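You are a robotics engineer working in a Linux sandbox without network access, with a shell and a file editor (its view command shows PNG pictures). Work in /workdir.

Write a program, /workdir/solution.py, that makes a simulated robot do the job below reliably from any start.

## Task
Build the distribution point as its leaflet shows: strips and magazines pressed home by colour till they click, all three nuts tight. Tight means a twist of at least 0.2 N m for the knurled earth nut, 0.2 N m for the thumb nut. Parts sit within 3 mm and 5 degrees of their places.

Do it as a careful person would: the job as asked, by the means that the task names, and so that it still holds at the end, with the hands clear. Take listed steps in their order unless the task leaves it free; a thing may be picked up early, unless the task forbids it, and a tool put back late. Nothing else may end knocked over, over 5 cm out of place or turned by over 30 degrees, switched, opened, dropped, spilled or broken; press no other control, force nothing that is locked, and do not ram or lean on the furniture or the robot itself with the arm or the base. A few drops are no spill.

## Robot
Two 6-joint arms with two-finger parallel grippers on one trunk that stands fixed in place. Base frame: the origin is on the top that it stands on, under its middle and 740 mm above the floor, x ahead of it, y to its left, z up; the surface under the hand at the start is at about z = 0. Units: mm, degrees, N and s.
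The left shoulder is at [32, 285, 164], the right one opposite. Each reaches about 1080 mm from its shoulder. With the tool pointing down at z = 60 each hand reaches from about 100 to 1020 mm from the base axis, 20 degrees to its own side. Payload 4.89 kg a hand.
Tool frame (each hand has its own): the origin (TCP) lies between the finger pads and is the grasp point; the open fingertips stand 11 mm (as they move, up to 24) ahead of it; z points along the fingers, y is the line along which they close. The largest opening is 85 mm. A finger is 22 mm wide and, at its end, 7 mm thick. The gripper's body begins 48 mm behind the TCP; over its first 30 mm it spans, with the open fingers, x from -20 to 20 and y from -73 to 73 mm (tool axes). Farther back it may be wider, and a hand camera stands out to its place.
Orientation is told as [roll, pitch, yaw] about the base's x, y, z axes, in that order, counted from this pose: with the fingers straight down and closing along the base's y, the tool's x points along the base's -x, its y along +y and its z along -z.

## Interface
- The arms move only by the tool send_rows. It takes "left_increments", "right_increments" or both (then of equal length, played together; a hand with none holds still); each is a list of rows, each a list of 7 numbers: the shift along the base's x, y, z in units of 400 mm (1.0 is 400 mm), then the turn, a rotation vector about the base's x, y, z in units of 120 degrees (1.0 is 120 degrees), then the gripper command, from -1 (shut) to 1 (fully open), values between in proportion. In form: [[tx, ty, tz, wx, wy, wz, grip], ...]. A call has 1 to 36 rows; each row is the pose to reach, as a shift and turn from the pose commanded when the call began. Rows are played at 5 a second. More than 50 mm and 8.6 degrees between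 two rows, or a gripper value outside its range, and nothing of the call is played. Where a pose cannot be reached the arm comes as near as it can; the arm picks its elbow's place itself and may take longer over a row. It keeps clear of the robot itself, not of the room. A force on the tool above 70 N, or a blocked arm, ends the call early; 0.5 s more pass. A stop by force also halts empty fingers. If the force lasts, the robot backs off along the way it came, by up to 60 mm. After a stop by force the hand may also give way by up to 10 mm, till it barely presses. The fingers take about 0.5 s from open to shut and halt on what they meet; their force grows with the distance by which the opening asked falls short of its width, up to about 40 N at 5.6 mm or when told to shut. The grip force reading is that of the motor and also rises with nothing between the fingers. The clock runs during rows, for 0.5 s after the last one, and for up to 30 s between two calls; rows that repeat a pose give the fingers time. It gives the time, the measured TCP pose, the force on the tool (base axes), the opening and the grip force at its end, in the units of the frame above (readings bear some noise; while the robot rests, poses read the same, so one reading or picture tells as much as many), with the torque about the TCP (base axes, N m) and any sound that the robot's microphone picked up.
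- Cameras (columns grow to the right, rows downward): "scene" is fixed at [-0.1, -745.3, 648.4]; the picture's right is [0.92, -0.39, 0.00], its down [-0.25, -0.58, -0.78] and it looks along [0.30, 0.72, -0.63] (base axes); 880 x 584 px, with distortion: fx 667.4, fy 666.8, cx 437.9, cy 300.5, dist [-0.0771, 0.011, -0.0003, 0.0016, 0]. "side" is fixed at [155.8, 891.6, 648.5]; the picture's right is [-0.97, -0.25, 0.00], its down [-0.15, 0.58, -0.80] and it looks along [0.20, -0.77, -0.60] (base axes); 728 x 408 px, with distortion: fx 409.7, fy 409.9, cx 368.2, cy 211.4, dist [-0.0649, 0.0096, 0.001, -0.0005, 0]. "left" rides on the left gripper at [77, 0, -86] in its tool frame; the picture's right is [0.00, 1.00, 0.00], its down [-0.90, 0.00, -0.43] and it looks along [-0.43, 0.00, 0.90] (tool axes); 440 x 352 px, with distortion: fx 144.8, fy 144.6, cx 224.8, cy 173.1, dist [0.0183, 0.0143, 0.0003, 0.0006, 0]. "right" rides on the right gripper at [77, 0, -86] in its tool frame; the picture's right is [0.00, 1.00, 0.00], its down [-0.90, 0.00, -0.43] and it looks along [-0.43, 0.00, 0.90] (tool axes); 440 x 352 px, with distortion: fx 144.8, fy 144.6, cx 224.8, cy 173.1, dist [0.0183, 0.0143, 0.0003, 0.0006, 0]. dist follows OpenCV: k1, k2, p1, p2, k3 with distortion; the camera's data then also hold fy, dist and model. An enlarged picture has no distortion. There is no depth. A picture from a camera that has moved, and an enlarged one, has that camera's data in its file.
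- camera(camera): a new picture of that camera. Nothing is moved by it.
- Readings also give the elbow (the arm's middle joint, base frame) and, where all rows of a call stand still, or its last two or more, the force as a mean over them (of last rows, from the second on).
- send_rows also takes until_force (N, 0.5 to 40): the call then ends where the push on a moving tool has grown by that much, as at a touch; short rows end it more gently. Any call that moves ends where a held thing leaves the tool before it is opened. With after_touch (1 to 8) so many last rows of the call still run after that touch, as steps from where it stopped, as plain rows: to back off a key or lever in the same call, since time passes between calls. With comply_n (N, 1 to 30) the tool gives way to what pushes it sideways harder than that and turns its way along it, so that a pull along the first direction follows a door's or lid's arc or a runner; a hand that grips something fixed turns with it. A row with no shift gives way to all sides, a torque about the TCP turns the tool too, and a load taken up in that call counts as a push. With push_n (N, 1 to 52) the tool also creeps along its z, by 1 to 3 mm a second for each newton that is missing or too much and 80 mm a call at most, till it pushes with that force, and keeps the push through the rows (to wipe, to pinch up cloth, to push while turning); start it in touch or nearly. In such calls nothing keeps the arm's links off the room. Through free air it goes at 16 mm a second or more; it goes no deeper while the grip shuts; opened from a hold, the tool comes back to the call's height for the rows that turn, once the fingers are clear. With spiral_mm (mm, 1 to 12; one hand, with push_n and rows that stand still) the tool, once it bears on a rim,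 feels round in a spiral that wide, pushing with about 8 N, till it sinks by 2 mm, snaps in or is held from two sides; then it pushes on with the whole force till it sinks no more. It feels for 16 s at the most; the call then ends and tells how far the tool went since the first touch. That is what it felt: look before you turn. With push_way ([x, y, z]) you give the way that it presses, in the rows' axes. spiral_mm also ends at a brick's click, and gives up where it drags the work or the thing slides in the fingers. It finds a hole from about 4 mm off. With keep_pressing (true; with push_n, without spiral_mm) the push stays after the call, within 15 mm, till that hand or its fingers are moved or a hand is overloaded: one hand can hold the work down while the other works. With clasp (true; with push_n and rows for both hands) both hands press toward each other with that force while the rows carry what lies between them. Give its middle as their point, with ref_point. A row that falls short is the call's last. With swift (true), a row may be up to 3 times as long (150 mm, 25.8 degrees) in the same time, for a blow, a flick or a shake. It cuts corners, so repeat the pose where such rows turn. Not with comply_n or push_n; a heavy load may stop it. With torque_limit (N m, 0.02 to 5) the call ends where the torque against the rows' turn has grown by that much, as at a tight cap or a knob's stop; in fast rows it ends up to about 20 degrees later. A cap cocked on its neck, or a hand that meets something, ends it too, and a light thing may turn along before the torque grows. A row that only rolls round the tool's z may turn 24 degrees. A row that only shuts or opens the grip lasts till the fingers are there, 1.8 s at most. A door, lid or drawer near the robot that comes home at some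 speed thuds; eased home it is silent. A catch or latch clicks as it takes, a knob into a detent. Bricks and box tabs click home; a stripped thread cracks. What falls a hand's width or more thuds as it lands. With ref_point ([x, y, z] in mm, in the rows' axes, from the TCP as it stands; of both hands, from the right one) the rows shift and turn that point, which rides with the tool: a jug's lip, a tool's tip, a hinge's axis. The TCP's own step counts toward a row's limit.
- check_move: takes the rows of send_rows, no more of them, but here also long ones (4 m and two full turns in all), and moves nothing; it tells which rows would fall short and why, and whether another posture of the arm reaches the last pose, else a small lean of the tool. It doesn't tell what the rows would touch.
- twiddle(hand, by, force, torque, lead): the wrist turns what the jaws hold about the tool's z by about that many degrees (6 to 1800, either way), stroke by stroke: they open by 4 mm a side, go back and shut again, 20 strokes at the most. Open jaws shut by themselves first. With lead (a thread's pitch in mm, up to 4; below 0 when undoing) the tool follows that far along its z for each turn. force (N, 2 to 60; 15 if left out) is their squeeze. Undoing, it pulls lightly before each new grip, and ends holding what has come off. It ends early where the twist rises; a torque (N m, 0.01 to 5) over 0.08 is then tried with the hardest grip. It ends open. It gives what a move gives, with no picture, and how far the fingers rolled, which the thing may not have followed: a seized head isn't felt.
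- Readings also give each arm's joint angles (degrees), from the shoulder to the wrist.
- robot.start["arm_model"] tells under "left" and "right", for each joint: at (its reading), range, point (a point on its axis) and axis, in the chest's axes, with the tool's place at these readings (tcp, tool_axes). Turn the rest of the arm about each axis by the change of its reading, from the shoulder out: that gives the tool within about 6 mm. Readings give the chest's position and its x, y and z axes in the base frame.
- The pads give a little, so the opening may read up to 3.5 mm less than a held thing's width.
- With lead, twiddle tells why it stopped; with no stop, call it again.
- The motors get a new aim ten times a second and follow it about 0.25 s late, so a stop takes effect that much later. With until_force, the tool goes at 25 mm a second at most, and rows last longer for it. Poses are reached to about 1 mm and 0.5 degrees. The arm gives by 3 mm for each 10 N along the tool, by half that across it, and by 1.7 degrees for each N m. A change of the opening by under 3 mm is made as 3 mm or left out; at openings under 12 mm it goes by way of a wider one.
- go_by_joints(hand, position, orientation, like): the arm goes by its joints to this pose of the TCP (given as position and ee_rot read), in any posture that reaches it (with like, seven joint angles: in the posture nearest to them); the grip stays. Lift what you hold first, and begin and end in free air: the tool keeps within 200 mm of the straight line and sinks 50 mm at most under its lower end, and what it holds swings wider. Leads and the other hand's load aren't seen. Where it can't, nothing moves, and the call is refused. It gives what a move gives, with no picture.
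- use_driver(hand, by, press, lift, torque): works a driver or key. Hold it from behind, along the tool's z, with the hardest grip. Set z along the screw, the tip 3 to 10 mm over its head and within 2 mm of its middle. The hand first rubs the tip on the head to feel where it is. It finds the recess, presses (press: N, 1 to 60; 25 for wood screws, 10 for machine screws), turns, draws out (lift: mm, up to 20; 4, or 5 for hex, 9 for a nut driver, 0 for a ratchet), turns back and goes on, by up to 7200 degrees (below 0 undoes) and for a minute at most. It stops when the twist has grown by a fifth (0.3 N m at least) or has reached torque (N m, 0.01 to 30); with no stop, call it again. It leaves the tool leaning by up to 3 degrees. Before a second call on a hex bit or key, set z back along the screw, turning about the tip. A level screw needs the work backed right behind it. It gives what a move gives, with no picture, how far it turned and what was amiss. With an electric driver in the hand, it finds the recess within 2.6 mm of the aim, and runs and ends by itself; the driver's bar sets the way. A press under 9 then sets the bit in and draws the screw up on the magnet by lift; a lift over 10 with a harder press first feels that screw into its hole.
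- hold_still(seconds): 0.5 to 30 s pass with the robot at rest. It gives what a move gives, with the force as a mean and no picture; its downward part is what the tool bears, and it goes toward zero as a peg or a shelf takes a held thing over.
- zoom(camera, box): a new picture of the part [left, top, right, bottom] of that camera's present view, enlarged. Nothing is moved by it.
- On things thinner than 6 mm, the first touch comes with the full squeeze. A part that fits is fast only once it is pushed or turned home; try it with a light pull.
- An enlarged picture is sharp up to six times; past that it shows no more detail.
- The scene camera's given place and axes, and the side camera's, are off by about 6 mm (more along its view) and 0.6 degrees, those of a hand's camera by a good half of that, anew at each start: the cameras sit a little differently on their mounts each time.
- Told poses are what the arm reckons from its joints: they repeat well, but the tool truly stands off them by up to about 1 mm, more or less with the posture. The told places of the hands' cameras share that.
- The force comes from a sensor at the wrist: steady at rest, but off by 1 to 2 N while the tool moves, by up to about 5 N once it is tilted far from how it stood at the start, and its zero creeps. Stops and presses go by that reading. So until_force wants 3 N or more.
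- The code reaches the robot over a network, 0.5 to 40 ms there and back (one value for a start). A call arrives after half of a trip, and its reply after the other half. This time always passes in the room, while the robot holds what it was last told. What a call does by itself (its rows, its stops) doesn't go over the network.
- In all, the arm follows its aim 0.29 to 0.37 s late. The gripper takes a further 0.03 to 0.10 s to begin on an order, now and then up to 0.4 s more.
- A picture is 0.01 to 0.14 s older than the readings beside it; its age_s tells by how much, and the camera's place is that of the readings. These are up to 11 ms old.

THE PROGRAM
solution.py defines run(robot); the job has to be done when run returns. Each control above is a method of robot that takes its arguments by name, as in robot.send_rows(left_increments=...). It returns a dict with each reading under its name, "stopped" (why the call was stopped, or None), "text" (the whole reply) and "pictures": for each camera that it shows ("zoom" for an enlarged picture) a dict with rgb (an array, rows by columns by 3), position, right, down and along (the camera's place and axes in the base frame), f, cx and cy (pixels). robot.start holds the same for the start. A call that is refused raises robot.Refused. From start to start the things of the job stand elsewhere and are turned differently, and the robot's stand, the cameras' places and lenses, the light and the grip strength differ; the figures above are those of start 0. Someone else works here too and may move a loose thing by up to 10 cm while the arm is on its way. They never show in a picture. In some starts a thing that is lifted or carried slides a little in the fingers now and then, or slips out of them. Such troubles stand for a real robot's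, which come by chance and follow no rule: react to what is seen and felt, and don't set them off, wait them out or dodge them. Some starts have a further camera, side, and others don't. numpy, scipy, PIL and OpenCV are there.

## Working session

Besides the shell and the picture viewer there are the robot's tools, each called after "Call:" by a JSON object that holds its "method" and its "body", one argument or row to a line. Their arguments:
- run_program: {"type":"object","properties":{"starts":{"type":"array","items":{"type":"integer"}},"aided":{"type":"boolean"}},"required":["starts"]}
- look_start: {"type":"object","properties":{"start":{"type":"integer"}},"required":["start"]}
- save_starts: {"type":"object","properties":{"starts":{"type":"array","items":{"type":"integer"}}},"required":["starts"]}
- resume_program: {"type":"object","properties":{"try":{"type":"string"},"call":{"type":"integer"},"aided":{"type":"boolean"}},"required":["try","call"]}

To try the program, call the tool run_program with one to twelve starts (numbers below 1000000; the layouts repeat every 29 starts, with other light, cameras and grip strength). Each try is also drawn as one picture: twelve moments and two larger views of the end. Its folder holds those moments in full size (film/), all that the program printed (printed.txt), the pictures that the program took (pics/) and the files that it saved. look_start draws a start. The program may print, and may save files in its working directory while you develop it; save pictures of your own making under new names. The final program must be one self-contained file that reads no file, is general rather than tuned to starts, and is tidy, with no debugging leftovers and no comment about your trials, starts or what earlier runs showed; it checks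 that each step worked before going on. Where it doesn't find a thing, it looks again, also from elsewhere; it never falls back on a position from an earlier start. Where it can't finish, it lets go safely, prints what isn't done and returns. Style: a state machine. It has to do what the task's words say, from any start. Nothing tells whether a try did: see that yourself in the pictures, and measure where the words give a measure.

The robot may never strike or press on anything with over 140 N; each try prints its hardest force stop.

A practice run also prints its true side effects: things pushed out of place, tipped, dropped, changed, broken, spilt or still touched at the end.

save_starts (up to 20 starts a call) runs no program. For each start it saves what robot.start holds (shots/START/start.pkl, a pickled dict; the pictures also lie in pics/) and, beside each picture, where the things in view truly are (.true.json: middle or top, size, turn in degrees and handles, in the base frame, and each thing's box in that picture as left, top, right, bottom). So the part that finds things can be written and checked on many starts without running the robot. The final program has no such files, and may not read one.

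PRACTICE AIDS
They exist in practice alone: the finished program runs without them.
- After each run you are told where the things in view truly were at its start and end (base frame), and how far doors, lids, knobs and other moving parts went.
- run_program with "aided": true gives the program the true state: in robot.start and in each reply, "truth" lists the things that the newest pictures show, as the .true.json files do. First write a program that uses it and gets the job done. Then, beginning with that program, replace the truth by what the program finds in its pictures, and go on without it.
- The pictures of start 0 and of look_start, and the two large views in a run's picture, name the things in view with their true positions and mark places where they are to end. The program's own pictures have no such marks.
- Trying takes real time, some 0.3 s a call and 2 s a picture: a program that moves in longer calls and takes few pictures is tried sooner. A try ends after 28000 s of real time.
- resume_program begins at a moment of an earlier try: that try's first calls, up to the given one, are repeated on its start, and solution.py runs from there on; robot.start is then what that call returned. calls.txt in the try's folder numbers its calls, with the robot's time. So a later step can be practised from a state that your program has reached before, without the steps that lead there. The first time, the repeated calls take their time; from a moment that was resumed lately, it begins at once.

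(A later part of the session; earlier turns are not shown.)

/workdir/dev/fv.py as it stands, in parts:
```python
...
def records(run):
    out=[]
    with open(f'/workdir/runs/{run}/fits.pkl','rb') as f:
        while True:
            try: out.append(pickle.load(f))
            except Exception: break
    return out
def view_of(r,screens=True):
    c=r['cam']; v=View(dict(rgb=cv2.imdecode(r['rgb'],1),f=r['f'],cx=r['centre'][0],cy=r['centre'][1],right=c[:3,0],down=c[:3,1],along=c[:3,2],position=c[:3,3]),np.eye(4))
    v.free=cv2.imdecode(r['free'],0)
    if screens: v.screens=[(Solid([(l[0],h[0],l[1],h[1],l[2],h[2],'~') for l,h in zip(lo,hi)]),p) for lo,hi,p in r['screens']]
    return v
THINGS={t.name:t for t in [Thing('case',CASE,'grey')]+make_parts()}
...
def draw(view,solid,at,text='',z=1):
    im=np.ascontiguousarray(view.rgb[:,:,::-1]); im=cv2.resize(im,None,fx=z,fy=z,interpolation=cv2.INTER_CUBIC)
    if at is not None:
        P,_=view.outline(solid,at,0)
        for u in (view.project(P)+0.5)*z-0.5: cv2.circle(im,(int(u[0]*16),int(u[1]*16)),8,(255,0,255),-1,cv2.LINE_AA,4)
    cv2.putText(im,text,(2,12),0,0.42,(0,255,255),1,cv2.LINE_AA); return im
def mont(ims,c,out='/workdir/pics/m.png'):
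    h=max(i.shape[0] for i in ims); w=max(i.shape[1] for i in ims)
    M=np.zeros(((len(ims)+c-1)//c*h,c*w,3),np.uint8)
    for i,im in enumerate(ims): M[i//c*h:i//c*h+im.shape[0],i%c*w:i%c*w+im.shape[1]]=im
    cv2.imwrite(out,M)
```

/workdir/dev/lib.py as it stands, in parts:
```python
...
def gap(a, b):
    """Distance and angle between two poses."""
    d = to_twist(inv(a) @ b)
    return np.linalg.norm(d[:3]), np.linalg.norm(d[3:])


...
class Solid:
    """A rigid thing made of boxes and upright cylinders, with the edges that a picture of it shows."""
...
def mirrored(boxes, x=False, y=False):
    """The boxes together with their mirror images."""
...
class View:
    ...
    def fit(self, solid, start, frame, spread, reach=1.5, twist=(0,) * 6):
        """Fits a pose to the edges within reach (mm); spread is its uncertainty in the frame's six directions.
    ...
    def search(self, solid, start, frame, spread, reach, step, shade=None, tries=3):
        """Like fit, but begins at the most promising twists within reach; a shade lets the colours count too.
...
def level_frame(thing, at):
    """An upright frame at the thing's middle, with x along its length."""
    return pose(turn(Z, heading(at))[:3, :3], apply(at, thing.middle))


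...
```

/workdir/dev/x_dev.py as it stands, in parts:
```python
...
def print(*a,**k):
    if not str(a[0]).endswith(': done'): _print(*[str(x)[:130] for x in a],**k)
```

```bash
cd /workdir/dev; python3 - <<'E'
from fv import *
a={r['k']:r for r in records('021_start6')}; b={r['k']:r for r in records('021_start14')}
t=THINGS['orange magazine']
ims=[]
for r in (a[544],a[559],b[201],b[212]):
    v=view_of(r); ims.append(draw(v,t.sketch,r['at'],str(r['k']),2)[150:560,100:780])
mont(ims,2)
E
sed -n 1096,1110p ../runs/021_start12/log.txt | cut -c1-200 >/dev/null; grep -n "#1002 \|#1003 " -A0 ../runs/021_start12/log.txt | cut -c1-600
```

```text
1088:#1002 R check_move {'right_increments': '8r [-157.9, -222.2, 0.0, -0.0, 0.0, -45.0, 0.2]'} -> every row is in reach
1089:#1003 R send_rows {'right_increments': '9r [-157.9, -222.2, 0.0, -0.0, 0.0, -45.0, 0.2]'} -> time_s: 1417.2; position: [248.5, -722.1, 441.3]; ee_rot: [-0.2, -0.2, -79.9]; force: [0.8, 1.1, 0.0]; moment: [-0.13, 0.12, 0.01]; width: 49.6; finger_force: 0.0; joint angles: [-80.0, -19.8, 0.0, 92.1, 72.4, 90.2, -0.1]
```

View /workdir/pics/m.png

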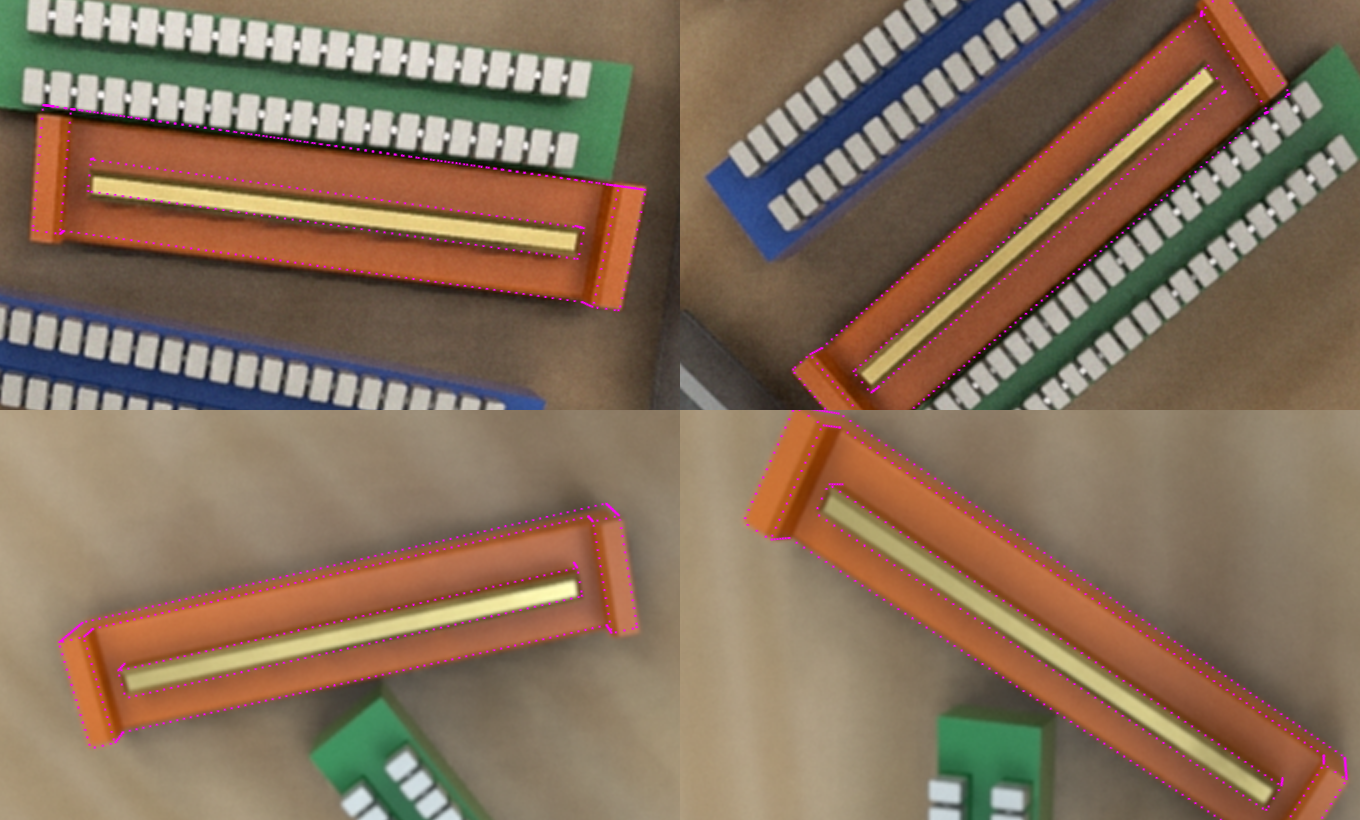

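```bash
cd /workdir/dev; cat > t10.py <<'E'
from fv import *
import sys
a={r['k']:r for r in records('021_start6')}; b={r['k']:r for r in records('021_start14')}
R=[a[544],a[559],a[579],b[201],b[212]]; V=[view_of(r) for r in R]
def mk(p):
    rw,rz,rl,fx,bz,rz2=p
    boxes = [(-57.75, 57.75, -10.95, 10.95, bz, 27.4, 'orange'), (-rl, rl, -rw, rw, rz, 11.5, "brass")]
    boxes += mirrored([(fx, 57.75, -10.95, 10.95, 0, 12.5, 'orange')], x=True)
    boxes += [(-52, 52, -6, 6, 27, 28, "white")]
    return Solid(boxes,spacing=1.5)
def score(p):
    s=mk(p); q=[]
    for v,r in zip(V,R):
        at,sh=v.fit(s,r['at'],level_frame(THINGS['orange magazine'],r['at']),(3,3,0.5,0.2,0.2,2),1.0); q.append(sh)
    return np.mean(q),q
p=np.array([2.8,1.6,48,52.5,10.8,0]); best=score(p); print(best)
for it in range(3):
    for i,vals in enumerate([np.arange(1.4,3.3,0.3),np.arange(0,9,0.8),np.arange(46,51,0.6),np.arange(50.5,54,0.4),np.arange(8,12.1,0.5)]):
        for v in vals:
            q=p.copy(); q[i]=v; s=score(q)
            if s[0]>best[0]: best,p=s,q
    print(p,best)
s=mk(p)
mont([draw(v,s,v.fit(s,r['at'],level_frame(THINGS['orange magazine'],r['at']),(3,3,0.5,0.2,0.2,2),1.0)[0],'',2)[150:560,100:780] for v,r in zip(V,R)][:4],2)
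E
python3 t10.py
```

```text
(np.float64(0.5285070723696766), [np.float64(0.43141153081510936), np.float64(0.4213197969543147), np.float64(0.4850894632206759), np.float64(0.6427145708582834), np.float64(0.662)])
[ 1.7  0.  46.  52.5 11.   0. ] (np.float64(0.694746349767313), [np.float64(0.43584521384928715), np.float64(0.8402061855670103), np.float64(0.8035714285714286), np.float64(0.6748466257668712), np.float64(0.7192622950819673)])
[ 1.4  0.  46.  51.7 11.   0. ] (np.float64(0.7272898475870466), [np.float64(0.4462474645030426), np.float64(0.8908629441624365), np.float64(0.8477157360406091), np.float64(0.7046843177189409), np.float64(0.746938775510204)])
[ 1.4  0.  46.  51.7 11.   0. ] (np.float64(0.7272898475870466), [np.float64(0.4462474645030426), np.float64(0.8908629441624365), np.float64(0.8477157360406091), np.float64(0.7046843177189409), np.float64(0.746938775510204)])
```

View /workdir/pics/m.png

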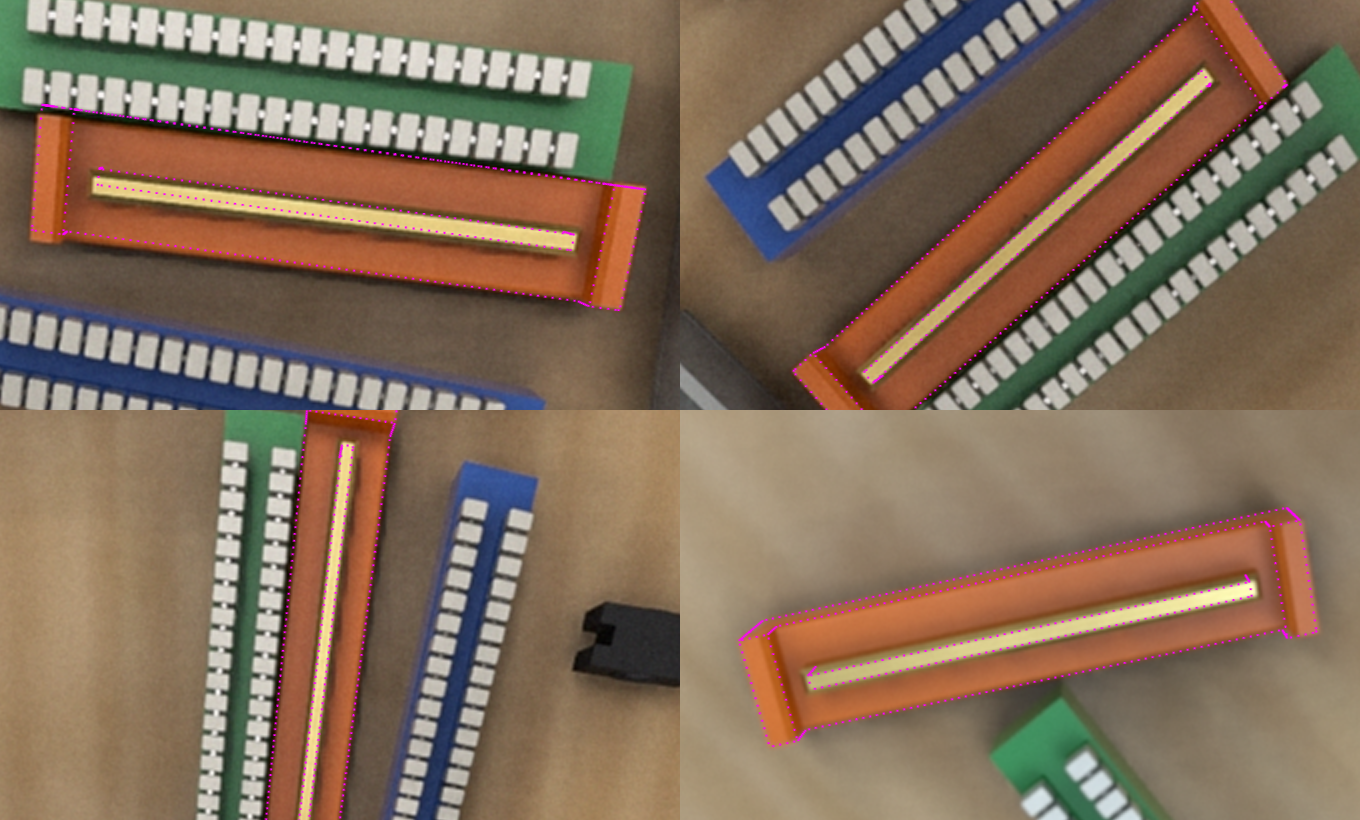

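```bash
cd /workdir/dev; cat > t10.py <<'E'
from fv import *
import sys
a={r['k']:r for r in records('021_start6')}; b={r['k']:r for r in records('021_start14')}
R=[a[544],a[559],a[579],b[201],b[212]]
S=[r for run in ('020_start0','020_start3','020_start5','021_start12') for r in records(run) if 'magazine' in r['name'] and r['caller']=='measure_lying' and abs(r['at'][2,1])>0.95 and r['q']>0.7][::2][:7]
print(len(S)); V=[view_of(r) for r in R+S]
def mk(p):
    rw,rz,rl,fx,bz=p
    boxes = [(-57.75, 57.75, -10.95, 10.95, bz, 27.4, 'orange'), (-rl, rl, -rw, rw, rz, 11.5, "brass")]
    boxes += mirrored([(fx, 57.75, -10.95, 10.95, 0, 12.5, 'orange')], x=True)
    boxes += [(-52, 52, -6, 6, 27, 28, "white")]
    return Solid(boxes,spacing=1.5)
def fit(s,v,r):
    return v.search(s,r['at'],level_frame(THINGS['orange magazine'],r['at']),(3,3,0.5,0.2,0.2,2),(2,2,0,0,0,0),(1,1,1,1,1,1),tries=1)
def score(p):
    s=mk(p); q=[fit(s,v,r)[1] for v,r in zip(V,R+S)]
    return np.mean(q),np.round(q,2)
p=np.array([2.8,1.6,48,52.5,10.8]); best=score(p); print(best)
p=np.array([1.5,1,46.5,51.8,11]); best=score(p); print(best)
for it in range(2):
    for i,vals in enumerate([np.arange(1.2,2.5,0.25),np.arange(0,3,0.5),np.arange(45,49,0.5),np.arange(51,53,0.4),np.arange(10,11.6,0.3)]):
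        for v in vals:
            q=p.copy(); q[i]=v; s=score(q)
            if s[0]>best[0]: best,p=s,q
    print(p,best)
s=mk(p)
mont([draw(v,s,fit(s,v,r)[0],'',2)[150:560,100:780] for v,r in zip(V,R+S)][4:8],2)
E
python3 t10.py
```

```text
4
(np.float64(0.8076017374253994), array([0.88, 0.83, 0.72, 0.64, 0.66, 0.91, 0.93, 0.89, 0.8 ]))
(np.float64(0.6922408268517585), array([0.46, 0.87, 0.86, 0.64, 0.63, 0.7 , 0.72, 0.71, 0.65]))
[ 1.45  2.5  48.5  52.2  10.6 ] (np.float64(0.801412682340593), array([0.92, 0.9 , 0.84, 0.7 , 0.69, 0.82, 0.75, 0.8 , 0.78]))
[ 1.45  1.5  48.   52.2  10.6 ] (np.float64(0.8326759932820664), array([0.92, 0.92, 0.84, 0.66, 0.66, 0.91, 0.89, 0.87, 0.83]))
```

View /workdir/pics/m.png

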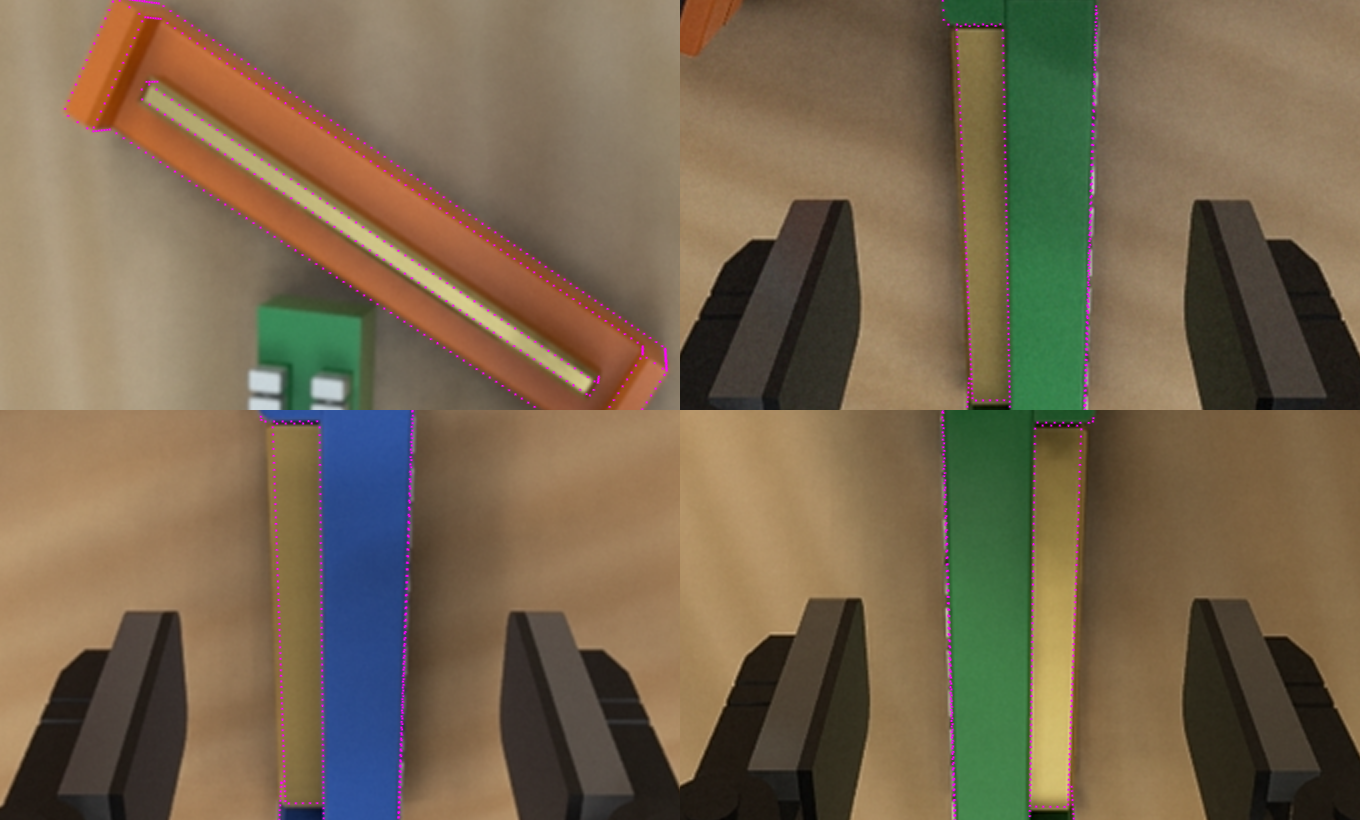

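```bash
cd /workdir/dev; cat > t10.py <<'E'
from fv import *
import sys
a={r['k']:r for r in records('021_start6')}; b={r['k']:r for r in records('021_start14')}
R=[a[544],a[559],a[579],b[201],b[212]]
S=[r for run in ('020_start0','020_start3','020_start5','021_start12') for r in records(run) if 'magazine' in r['name'] and r['caller']=='measure_lying' and abs(r['at'][2,1])>0.95 and r['q']>0.7][::2][:7]
V=[view_of(r) for r in R+S]
def mk(rails,fx=52.2,bz=10.7):
    boxes = [(-57.75, 57.75, -10.95, 10.95, bz, 27.4, 'orange')]+[(-l,l,-w,w,z,11,c) for l,w,z,c in rails]
    boxes += mirrored([(fx, 57.75, -10.95, 10.95, 0, 11, 'orange')], x=True)
    boxes += [(-52, 52, -6, 6, 27, 28, "white")]
    return Solid(boxes,spacing=1.5)
t=THINGS['orange magazine']
def fit(s,v,r):
    return v.search(s,r['at'],level_frame(t,r['at']),(30,30,0.3,0.1,0.1,30),(5,5,0,0,0,3),(2.5,2.5,2.5,1,1,3),'orange' if 'orange' in r['name'] else None,tries=1)
for rails in ([(48,2.8,1.6,'brass')],[(48,1.5,1.5,'brass')],[(48,2.0,1.2,'brass')],[(48,1.8,1.2,'brass')],[(48,2.6,1.6,'brass'),(46.7,1.5,0.1,'brass')],[(48,2.4,1.4,'brass'),(47,1.6,0.2,'brass')]):
    s=mk(rails); q=[fit(s,v,r) for v,r in zip(V,R+S)]
    print(rails,np.round([x[1] for x in q],2),np.round([gap(x[0],r['at'])[0] for x,r in zip(q,R+S)],1))
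E
python3 t10.py
```

```text
[(48, 2.8, 1.6, 'brass')] [0.63 0.86 0.81 0.77 0.78 0.92 0.91 0.89 0.88] [0.4 1.  1.  0.5 0.3 0.1 0.1 0.1 0.1]
[(48, 1.5, 1.5, 'brass')] [0.91 0.9  0.86 0.81 0.81 0.9  0.89 0.87 0.88] [0.8 1.  1.  0.5 0.3 0.7 0.1 0.1 0.1]
[(48, 2.0, 1.2, 'brass')] [0.63 0.72 0.75 0.76 0.78 0.86 0.82 0.87 0.9 ] [0.4 0.7 1.  0.5 0.6 1.  0.1 0.4 0.4]
[(48, 1.8, 1.2, 'brass')] [0.63 0.81 0.84 0.76 0.77 0.86 0.83 0.85 0.9 ] [0.5 0.9 1.  0.5 0.5 1.  0.2 0.4 0.4]
[(48, 2.6, 1.6, 'brass'), (46.7, 1.5, 0.1, 'brass')] [0.92 0.91 0.82 0.81 0.82 0.91 0.92 0.9  0.85] [0.8 0.8 0.9 0.4 0.1 0.2 0.1 0.2 0.1]
[(48, 2.4, 1.4, 'brass'), (47, 1.6, 0.2, 'brass')] [0.85 0.85 0.81 0.75 0.76 0.92 0.9  0.9  0.86] [0.8 0.9 1.  0.4 0.2 0.3 0.1 0.3 0.2]
```

```bash
cd /workdir/dev; sed -n 562,712p ../runs/021_start12/log.txt | grep -E "grommet|TROUBLE|until_force|-1.0\]'" | grep -v "STATE choose\|STATE recover\|STATE find" | sed -e 's/moment.*width/width/; s/joint angles.*stopped/stopped/; s/joint angles.*//; s/_increments//' | cut -c1-250 | head -60
```

```text
## TROUBLE in carry: TEST DROP table
#585 L check_move {'left': '27r [100.7, 668.1, 275.4, -46.8, -25.1, 12.8, -1.0]'} -> every row is in reach
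#586 L send_rows {'left': '28r [100.7, 668.1, 275.4, -46.8, -25.1, 12.8, -1.0]'} -> time_s: 828.6; position: [406.7, 499.7, 441.5]; ee_rot: [0.1, 0.3, 35.2]; force: [-0.4, -0.3, -0.4]; width: 0.0; finger_force: 30.0; 
##   see 598_273 identify first grommet~ q=0.83 like=0.90/1.0 d=[-0.1 10.2 7.7 90.0 2.2 2.1] at=[282.4 -174.5 7.7] yaw=2.8 up=[-0.0 1.0 -0.0] px=2.6 cpu=0.8
##   see 599_274 identify first grommet~ q=0.82 like=0.88/1.0 d=[2.3 0.2 0.0 0.0 -0.0 4.1] at=[464.8 -139.2 0.0] yaw=11.6 up=[0.0 0.0 1.0] px=2.0 cpu=0.8
##   see 601_277 identify first grommet~ q=0.63 like=0.86/1.0 d=[7.1 -4.4 15.9 -9.1 -89.7 -9.0] at=[452.1 -9.1 15.9] yaw=86.1 up=[1.0 -0.0 -0.0] px=2.1 cpu=0.8
## FOUND case [303.9 60.6 47.9] 1.00; first grommet [282.9 -184.1 7.7] 0.83 MISSING []
## STATE approach first grommet left t=832 call=601 way=(35, 31)
##   see 604_279 measure_lying first grommet q=0.78 like=0.81/1.0 d=[-1.4 -0.4 0.4 0.2 -0.2 0.5] at=[280.9 -175.0 7.8] yaw=3.2 up=[0.0 1.0 -0.0] px=4.3 cpu=0.3
## STATE grip first grommet right t=846 call=604 way=(5, 35)
#606 R send_rows {'right': '15r [-0.8, 15.8, -38.9, 0.0, 0.0, 0.0, -0.2]', 'until_force': 6.0} -> time_s: 851.7; position: [282.5, -193.9, 34.1]; ee_rot: [22.1, -0.3, 3.2]; force: [1.0, 0.4, 1.4]; width: 34.7; finger_force: 0.6; stopped in row 15 (ri
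## TROUBLE in grip: the open fingers met something
#608 R send_rows {'right': '13r [0.6, -13.2, 32.4, 0.0, 0.0, 0.0, -0.2]', 'until_force': 12.0} -> time_s: 855.9; position: [282.9, -206.9, 66.0]; ee_rot: [22.0, -0.3, 3.2]; force: [1.2, 0.0, -0.3]; width: 34.7; finger_force: 0.0; 
## STATE approach first grommet right t=857 call=609 way=(5, 35)
##   see 612_280 measure_lying first grommet q=0.76 like=0.80/1.0 d=[0.4 -0.1 0.3 0.2 -0.1 -0.0] at=[281.3 -175.1 7.8] yaw=3.2 up=[0.0 1.0 -0.0] px=4.2 cpu=0.3
## STATE grip first grommet right t=859 call=612 way=(10, 35)
#614 R send_rows {'right': '16r [-10.9, 15.3, -37.6, 0.0, 0.0, 0.0, -0.2]', 'until_force': 6.0} -> time_s: 864.8; position: [287.4, -194.2, 34.9]; ee_rot: [22.0, 15.2, 3.2]; force: [1.5, -0.2, 0.8]; width: 34.7; finger_force: 0.0; 
##   see 615_281 measure_lying first grommet q=0.60 like=0.43/1.0 d=[-0.4 -0.2 0.4 0.2 -0.1 0.0] at=[280.9 -175.3 7.9] yaw=3.2 up=[0.0 1.0 -0.0] px=5.9 cpu=0.2
#616 R send_rows {'right': '2r [0.4, 0.1, -0.1, 0.1, -0.3, 0.0, -0.2]', 'until_force': 6.0} -> time_s: 866.0; position: [288.2, -194.0, 34.7]; ee_rot: [22.6, 14.7, 3.3]; force: [1.3, 0.0, 0.5]; width: 34.7; finger_force: 0.0; 
#617 R send_rows {'right': '1r [0.0, 0.0, 0.0, 0.0, 0.0, 0.0, -1.0]'} -> time_s: 867.0; position: [290.0, -196.2, 38.8]; ee_rot: [22.0, 14.4, 3.1]; force: [0.9, -7.7, 13.3]; mean force: [0.35, -5.07, 9.99]; width: 4.0; finger_force: 32.7; 
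## TROUBLE in grip: the fingers shut to 4.0 mm, which is not its width
#620 R send_rows {'right': '13r [8.8, -12.6, 31.5, 0.0, 0.0, 0.0, -0.8]', 'until_force': 12.0} -> time_s: 873.5; position: [297.1, -206.8, 65.8]; ee_rot: [22.4, 14.9, 3.2]; force: [1.3, 0.4, -0.1]; width: 8.1; finger_force: 0.1; 
## STATE approach first grommet right t=875 call=621 way=(10, 35)
#624 L check_move {'left': '24r [-100.8, -718.7, -343.6, 16.2, 21.1, -34.3, -1.0]'} -> every row is in reach
##   see 626_282 measure_lying first grommet q=0.85 like=0.89/1.0 d=[-0.5 7.6 0.2 0.3 -0.1 -4.1] at=[280.7 -167.7 7.7] yaw=-0.8 up=[0.0 1.0 -0.0] px=4.2 cpu=0.3
## STATE approach first grommet left t=886 call=626 way=(10, 35)
##   see 629_283 measure_lying first grommet q=0.84 like=0.89/1.0 d=[-0.2 -0.1 0.2 0.3 -0.1 0.0] at=[280.4 -167.9 7.7] yaw=-0.8 up=[0.0 1.0 -0.0] px=4.2 cpu=0.3
## STATE grip first grommet left t=887 call=629 way=(10, 35)
#631 L send_rows {'left': '16r [-9.8, 16.1, -37.5, 0.0, 0.0, 0.0, -0.2]', 'until_force': 6.0} -> time_s: 893.0; position: [285.5, -187.8, 35.5]; ee_rot: [22.3, 14.8, -0.8]; force: [1.6, -0.7, 1.0]; width: 34.7; finger_force: 0.0; 
##   see 632_284 measure_lying first grommet q=0.71 like=0.56/1.0 d=[-0.4 -0.1 0.1 0.2 -0.1 -0.0] at=[280.1 -168.0 7.6] yaw=-0.8 up=[0.0 1.0 -0.0] px=5.9 cpu=0.2
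#633 L send_rows {'left': '2r [-0.0, 0.2, -0.1, -0.1, 0.1, 0.1, -0.2]', 'until_force': 6.0} -> time_s: 894.2; position: [285.5, -187.8, 35.6]; ee_rot: [22.3, 14.8, -0.8]; force: [2.0, -0.5, 1.2]; width: 34.7; finger_force: 0.1; 
#634 L send_rows {'left': '1r [0.0, 0.0, 0.0, 0.0, 0.0, 0.0, -1.0]'} -> time_s: 895.4; position: [285.6, -187.7, 35.4]; ee_rot: [22.2, 15.3, -0.8]; force: [1.7, -0.2, 0.6]; mean force: [1.57, -0.89, 2.28]; width: 0.0; finger_force: 29.6; 
## TROUBLE in grip: the fingers shut to 0.0 mm, which is not its width
#637 L send_rows {'left': '13r [8.4, -13.3, 31.3, 0.0, 0.0, 0.0, -0.8]', 'until_force': 12.0} -> time_s: 900.7; position: [294.0, -200.8, 67.2]; ee_rot: [22.2, 15.3, -0.8]; force: [1.7, 0.4, 0.3]; width: 8.1; finger_force: 0.0; 
## STATE approach first grommet left t=902 call=638 way=(10, 35)
##   see 642_285 measure_lying first grommet q=0.66 like=0.84/0.2 d=[0.4 12.6 0.0 0.0 -0.0 2.9] at=[280.2 -155.4 7.5] yaw=2.1 up=[0.0 1.0 -0.0] px=4.1 cpu=0.2
## STATE approach first grommet left t=909 call=642 way=(41, 35)
## STATE grip first grommet left t=911 call=645 way=(41, 35)
#647 L send_rows {'left': '16r [-10.6, 15.4, -37.6, 0.0, 0.0, 0.0, -0.2]', 'until_force': 6.0} -> time_s: 916.1; position: [286.3, -174.4, 34.8]; ee_rot: [-22.1, -15.0, -177.8]; force: [1.5, -0.2, 0.6]; width: 34.7; finger_force: 0.0; 
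#649 L send_rows {'left': '2r [0.2, -0.0, 0.5, -0.2, 0.0, -0.2, -0.2]', 'until_force': 6.0} -> time_s: 917.2; position: [286.5, -174.7, 36.0]; ee_rot: [-22.1, -15.0, -177.8]; force: [1.6, -0.5, 0.7]; width: 34.7; finger_force: 0.1; 
#650 L send_rows {'left': '1r [0.0, 0.0, 0.0, 0.0, 0.0, 0.0, -1.0]'} -> time_s: 918.2; position: [286.5, -174.6, 35.8]; ee_rot: [-22.1, -15.0, -177.8]; force: [1.3, -0.2, 0.5]; mean force: [1.58, -0.73, 1.89]; width: 0.0; finger_force: 29.8; 
## TROUBLE in grip: the fingers shut to 0.0 mm, which is not its width
#653 L send_rows {'left': '13r [8.9, -12.8, 31.3, 0.0, 0.0, 0.0, -0.8]', 'until_force': 12.0} -> time_s: 923.4; position: [295.7, -187.2, 66.5]; ee_rot: [-22.1, -15.0, -177.8]; force: [1.3, -0.4, 0.5]; width: 8.1; finger_force: 0.1; 
## STATE approach first grommet left t=925 call=654 way=(41, 35)
##   see 660_286 measure_lying first grommet q=0.55 like=0.58/0.4 d=[-1.7 11.9 -0.0 0.0 0.0 5.9] at=[277.1 -143.6 7.4] yaw=8.0 up=[-0.0 1.0 -0.0] px=4.1 cpu=0.2
## TROUBLE in approach: the first grommet is not where it was
##   see 675_293 identify first grommet~ q=0.83 like=0.87/1.0 d=[-0.8 10.0 7.9 90.1 2.3 2.3] at=[275.4 -138.1 7.9] yaw=10.5 up=[-0.0 1.0 -0.0] px=2.6 cpu=0.7
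##   see 676_294 identify first grommet~ q=0.57 like=0.85/1.0 d=[-6.8 10.8 16.0 86.5 -56.3 86.5] at=[432.3 -4.3 16.0] yaw=57.9 up=[1.0 0.0 -0.0] px=2.7 cpu=0.9
##   see 677_296 identify first grommet~ q=0.85 like=0.92/1.0 d=[-0.1 0.9 0.0 -0.0 -0.0 4.1] at=[464.8 -139.6 0.0] yaw=11.6 up=[0.0 -0.0 1.0] px=2.2 cpu=0.8
##   see 683_303 identify first grommet~ q=0.59 like=0.86/1.0 d=[-0.4 -13.7 15.9 -62.1 -73.7 -62.1] at=[444.6 -16.6 15.9] yaw=155.7 up=[1.0 0.0 -0.0] px=2.6 cpu=0.9
## FOUND case [303.9 60.6 47.9] 1.00; first grommet [277.1 -147.6 7.9] 0.83 MISSING []
## STATE approach first grommet right t=943 call=685 way=(10, 35)
##   see 690_304 measure_lying first grommet q=0.84 like=0.91/1.0 d=[0.4 0.1 0.2 0.3 -0.0 0.1] at=[275.8 -138.0 7.7] yaw=10.6 up=[0.0 1.0 -0.0] px=4.2 cpu=0.3
## STATE grip first grommet left t=970 call=690 way=(10, 35)
#692 L send_rows {'left': '16r [-12.8, 13.8, -37.5, 0.0, 0.0, 0.0, -0.2]', 'until_force': 6.0} -> time_s: 975.2; position: [284.2, -156.8, 35.8]; ee_rot: [22.3, 15.2, 10.5]; force: [0.9, -0.5, 1.2]; width: 34.7; finger_force: 0.1; 
##   see 693_305 measure_lying first grommet q=0.78 like=0.65/1.0 d=[-0.3 0.1 0.1 0.2 -0.1 0.0] at=[275.4 -137.9 7.6] yaw=10.6 up=[0.0 1.0 -0.0] px=5.9 cpu=0.1
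#694 L send_rows {'left': '2r [0.1, 0.3, -0.1, -0.1, -0.3, 0.1, -0.2]', 'until_force': 6.0} -> time_s: 976.4; position: [284.2, -155.6, 35.7]; ee_rot: [22.2, 14.7, 10.5]; force: [1.0, -0.6, 0.5]; width: 34.7; finger_force: 0.0; 
#695 L send_rows {'left': '1r [0.0, 0.0, 0.0, 0.0, 0.0, 0.0, -1.0]'} -> time_s: 977.5; position: [284.2, -155.6, 35.5]; ee_rot: [22.2, 14.7, 10.5]; force: [1.5, -0.4, 0.7]; mean force: [1.23, -0.66, 2.32]; width: 0.0; finger_force: 29.7; 
## TROUBLE in grip: the fingers shut to 0.0 mm, which is not its width
#698 L send_rows {'left': '13r [10.5, -11.5, 31.3, 0.0, 0.0, 0.0, -0.8]', 'until_force': 12.0} -> time_s: 982.7; position: [295.0, -167.7, 66.1]; ee_rot: [22.2, 14.7, 10.5]; force: [0.9, 0.0, 0.1]; width: 8.1; finger_force: 0.0; 
```

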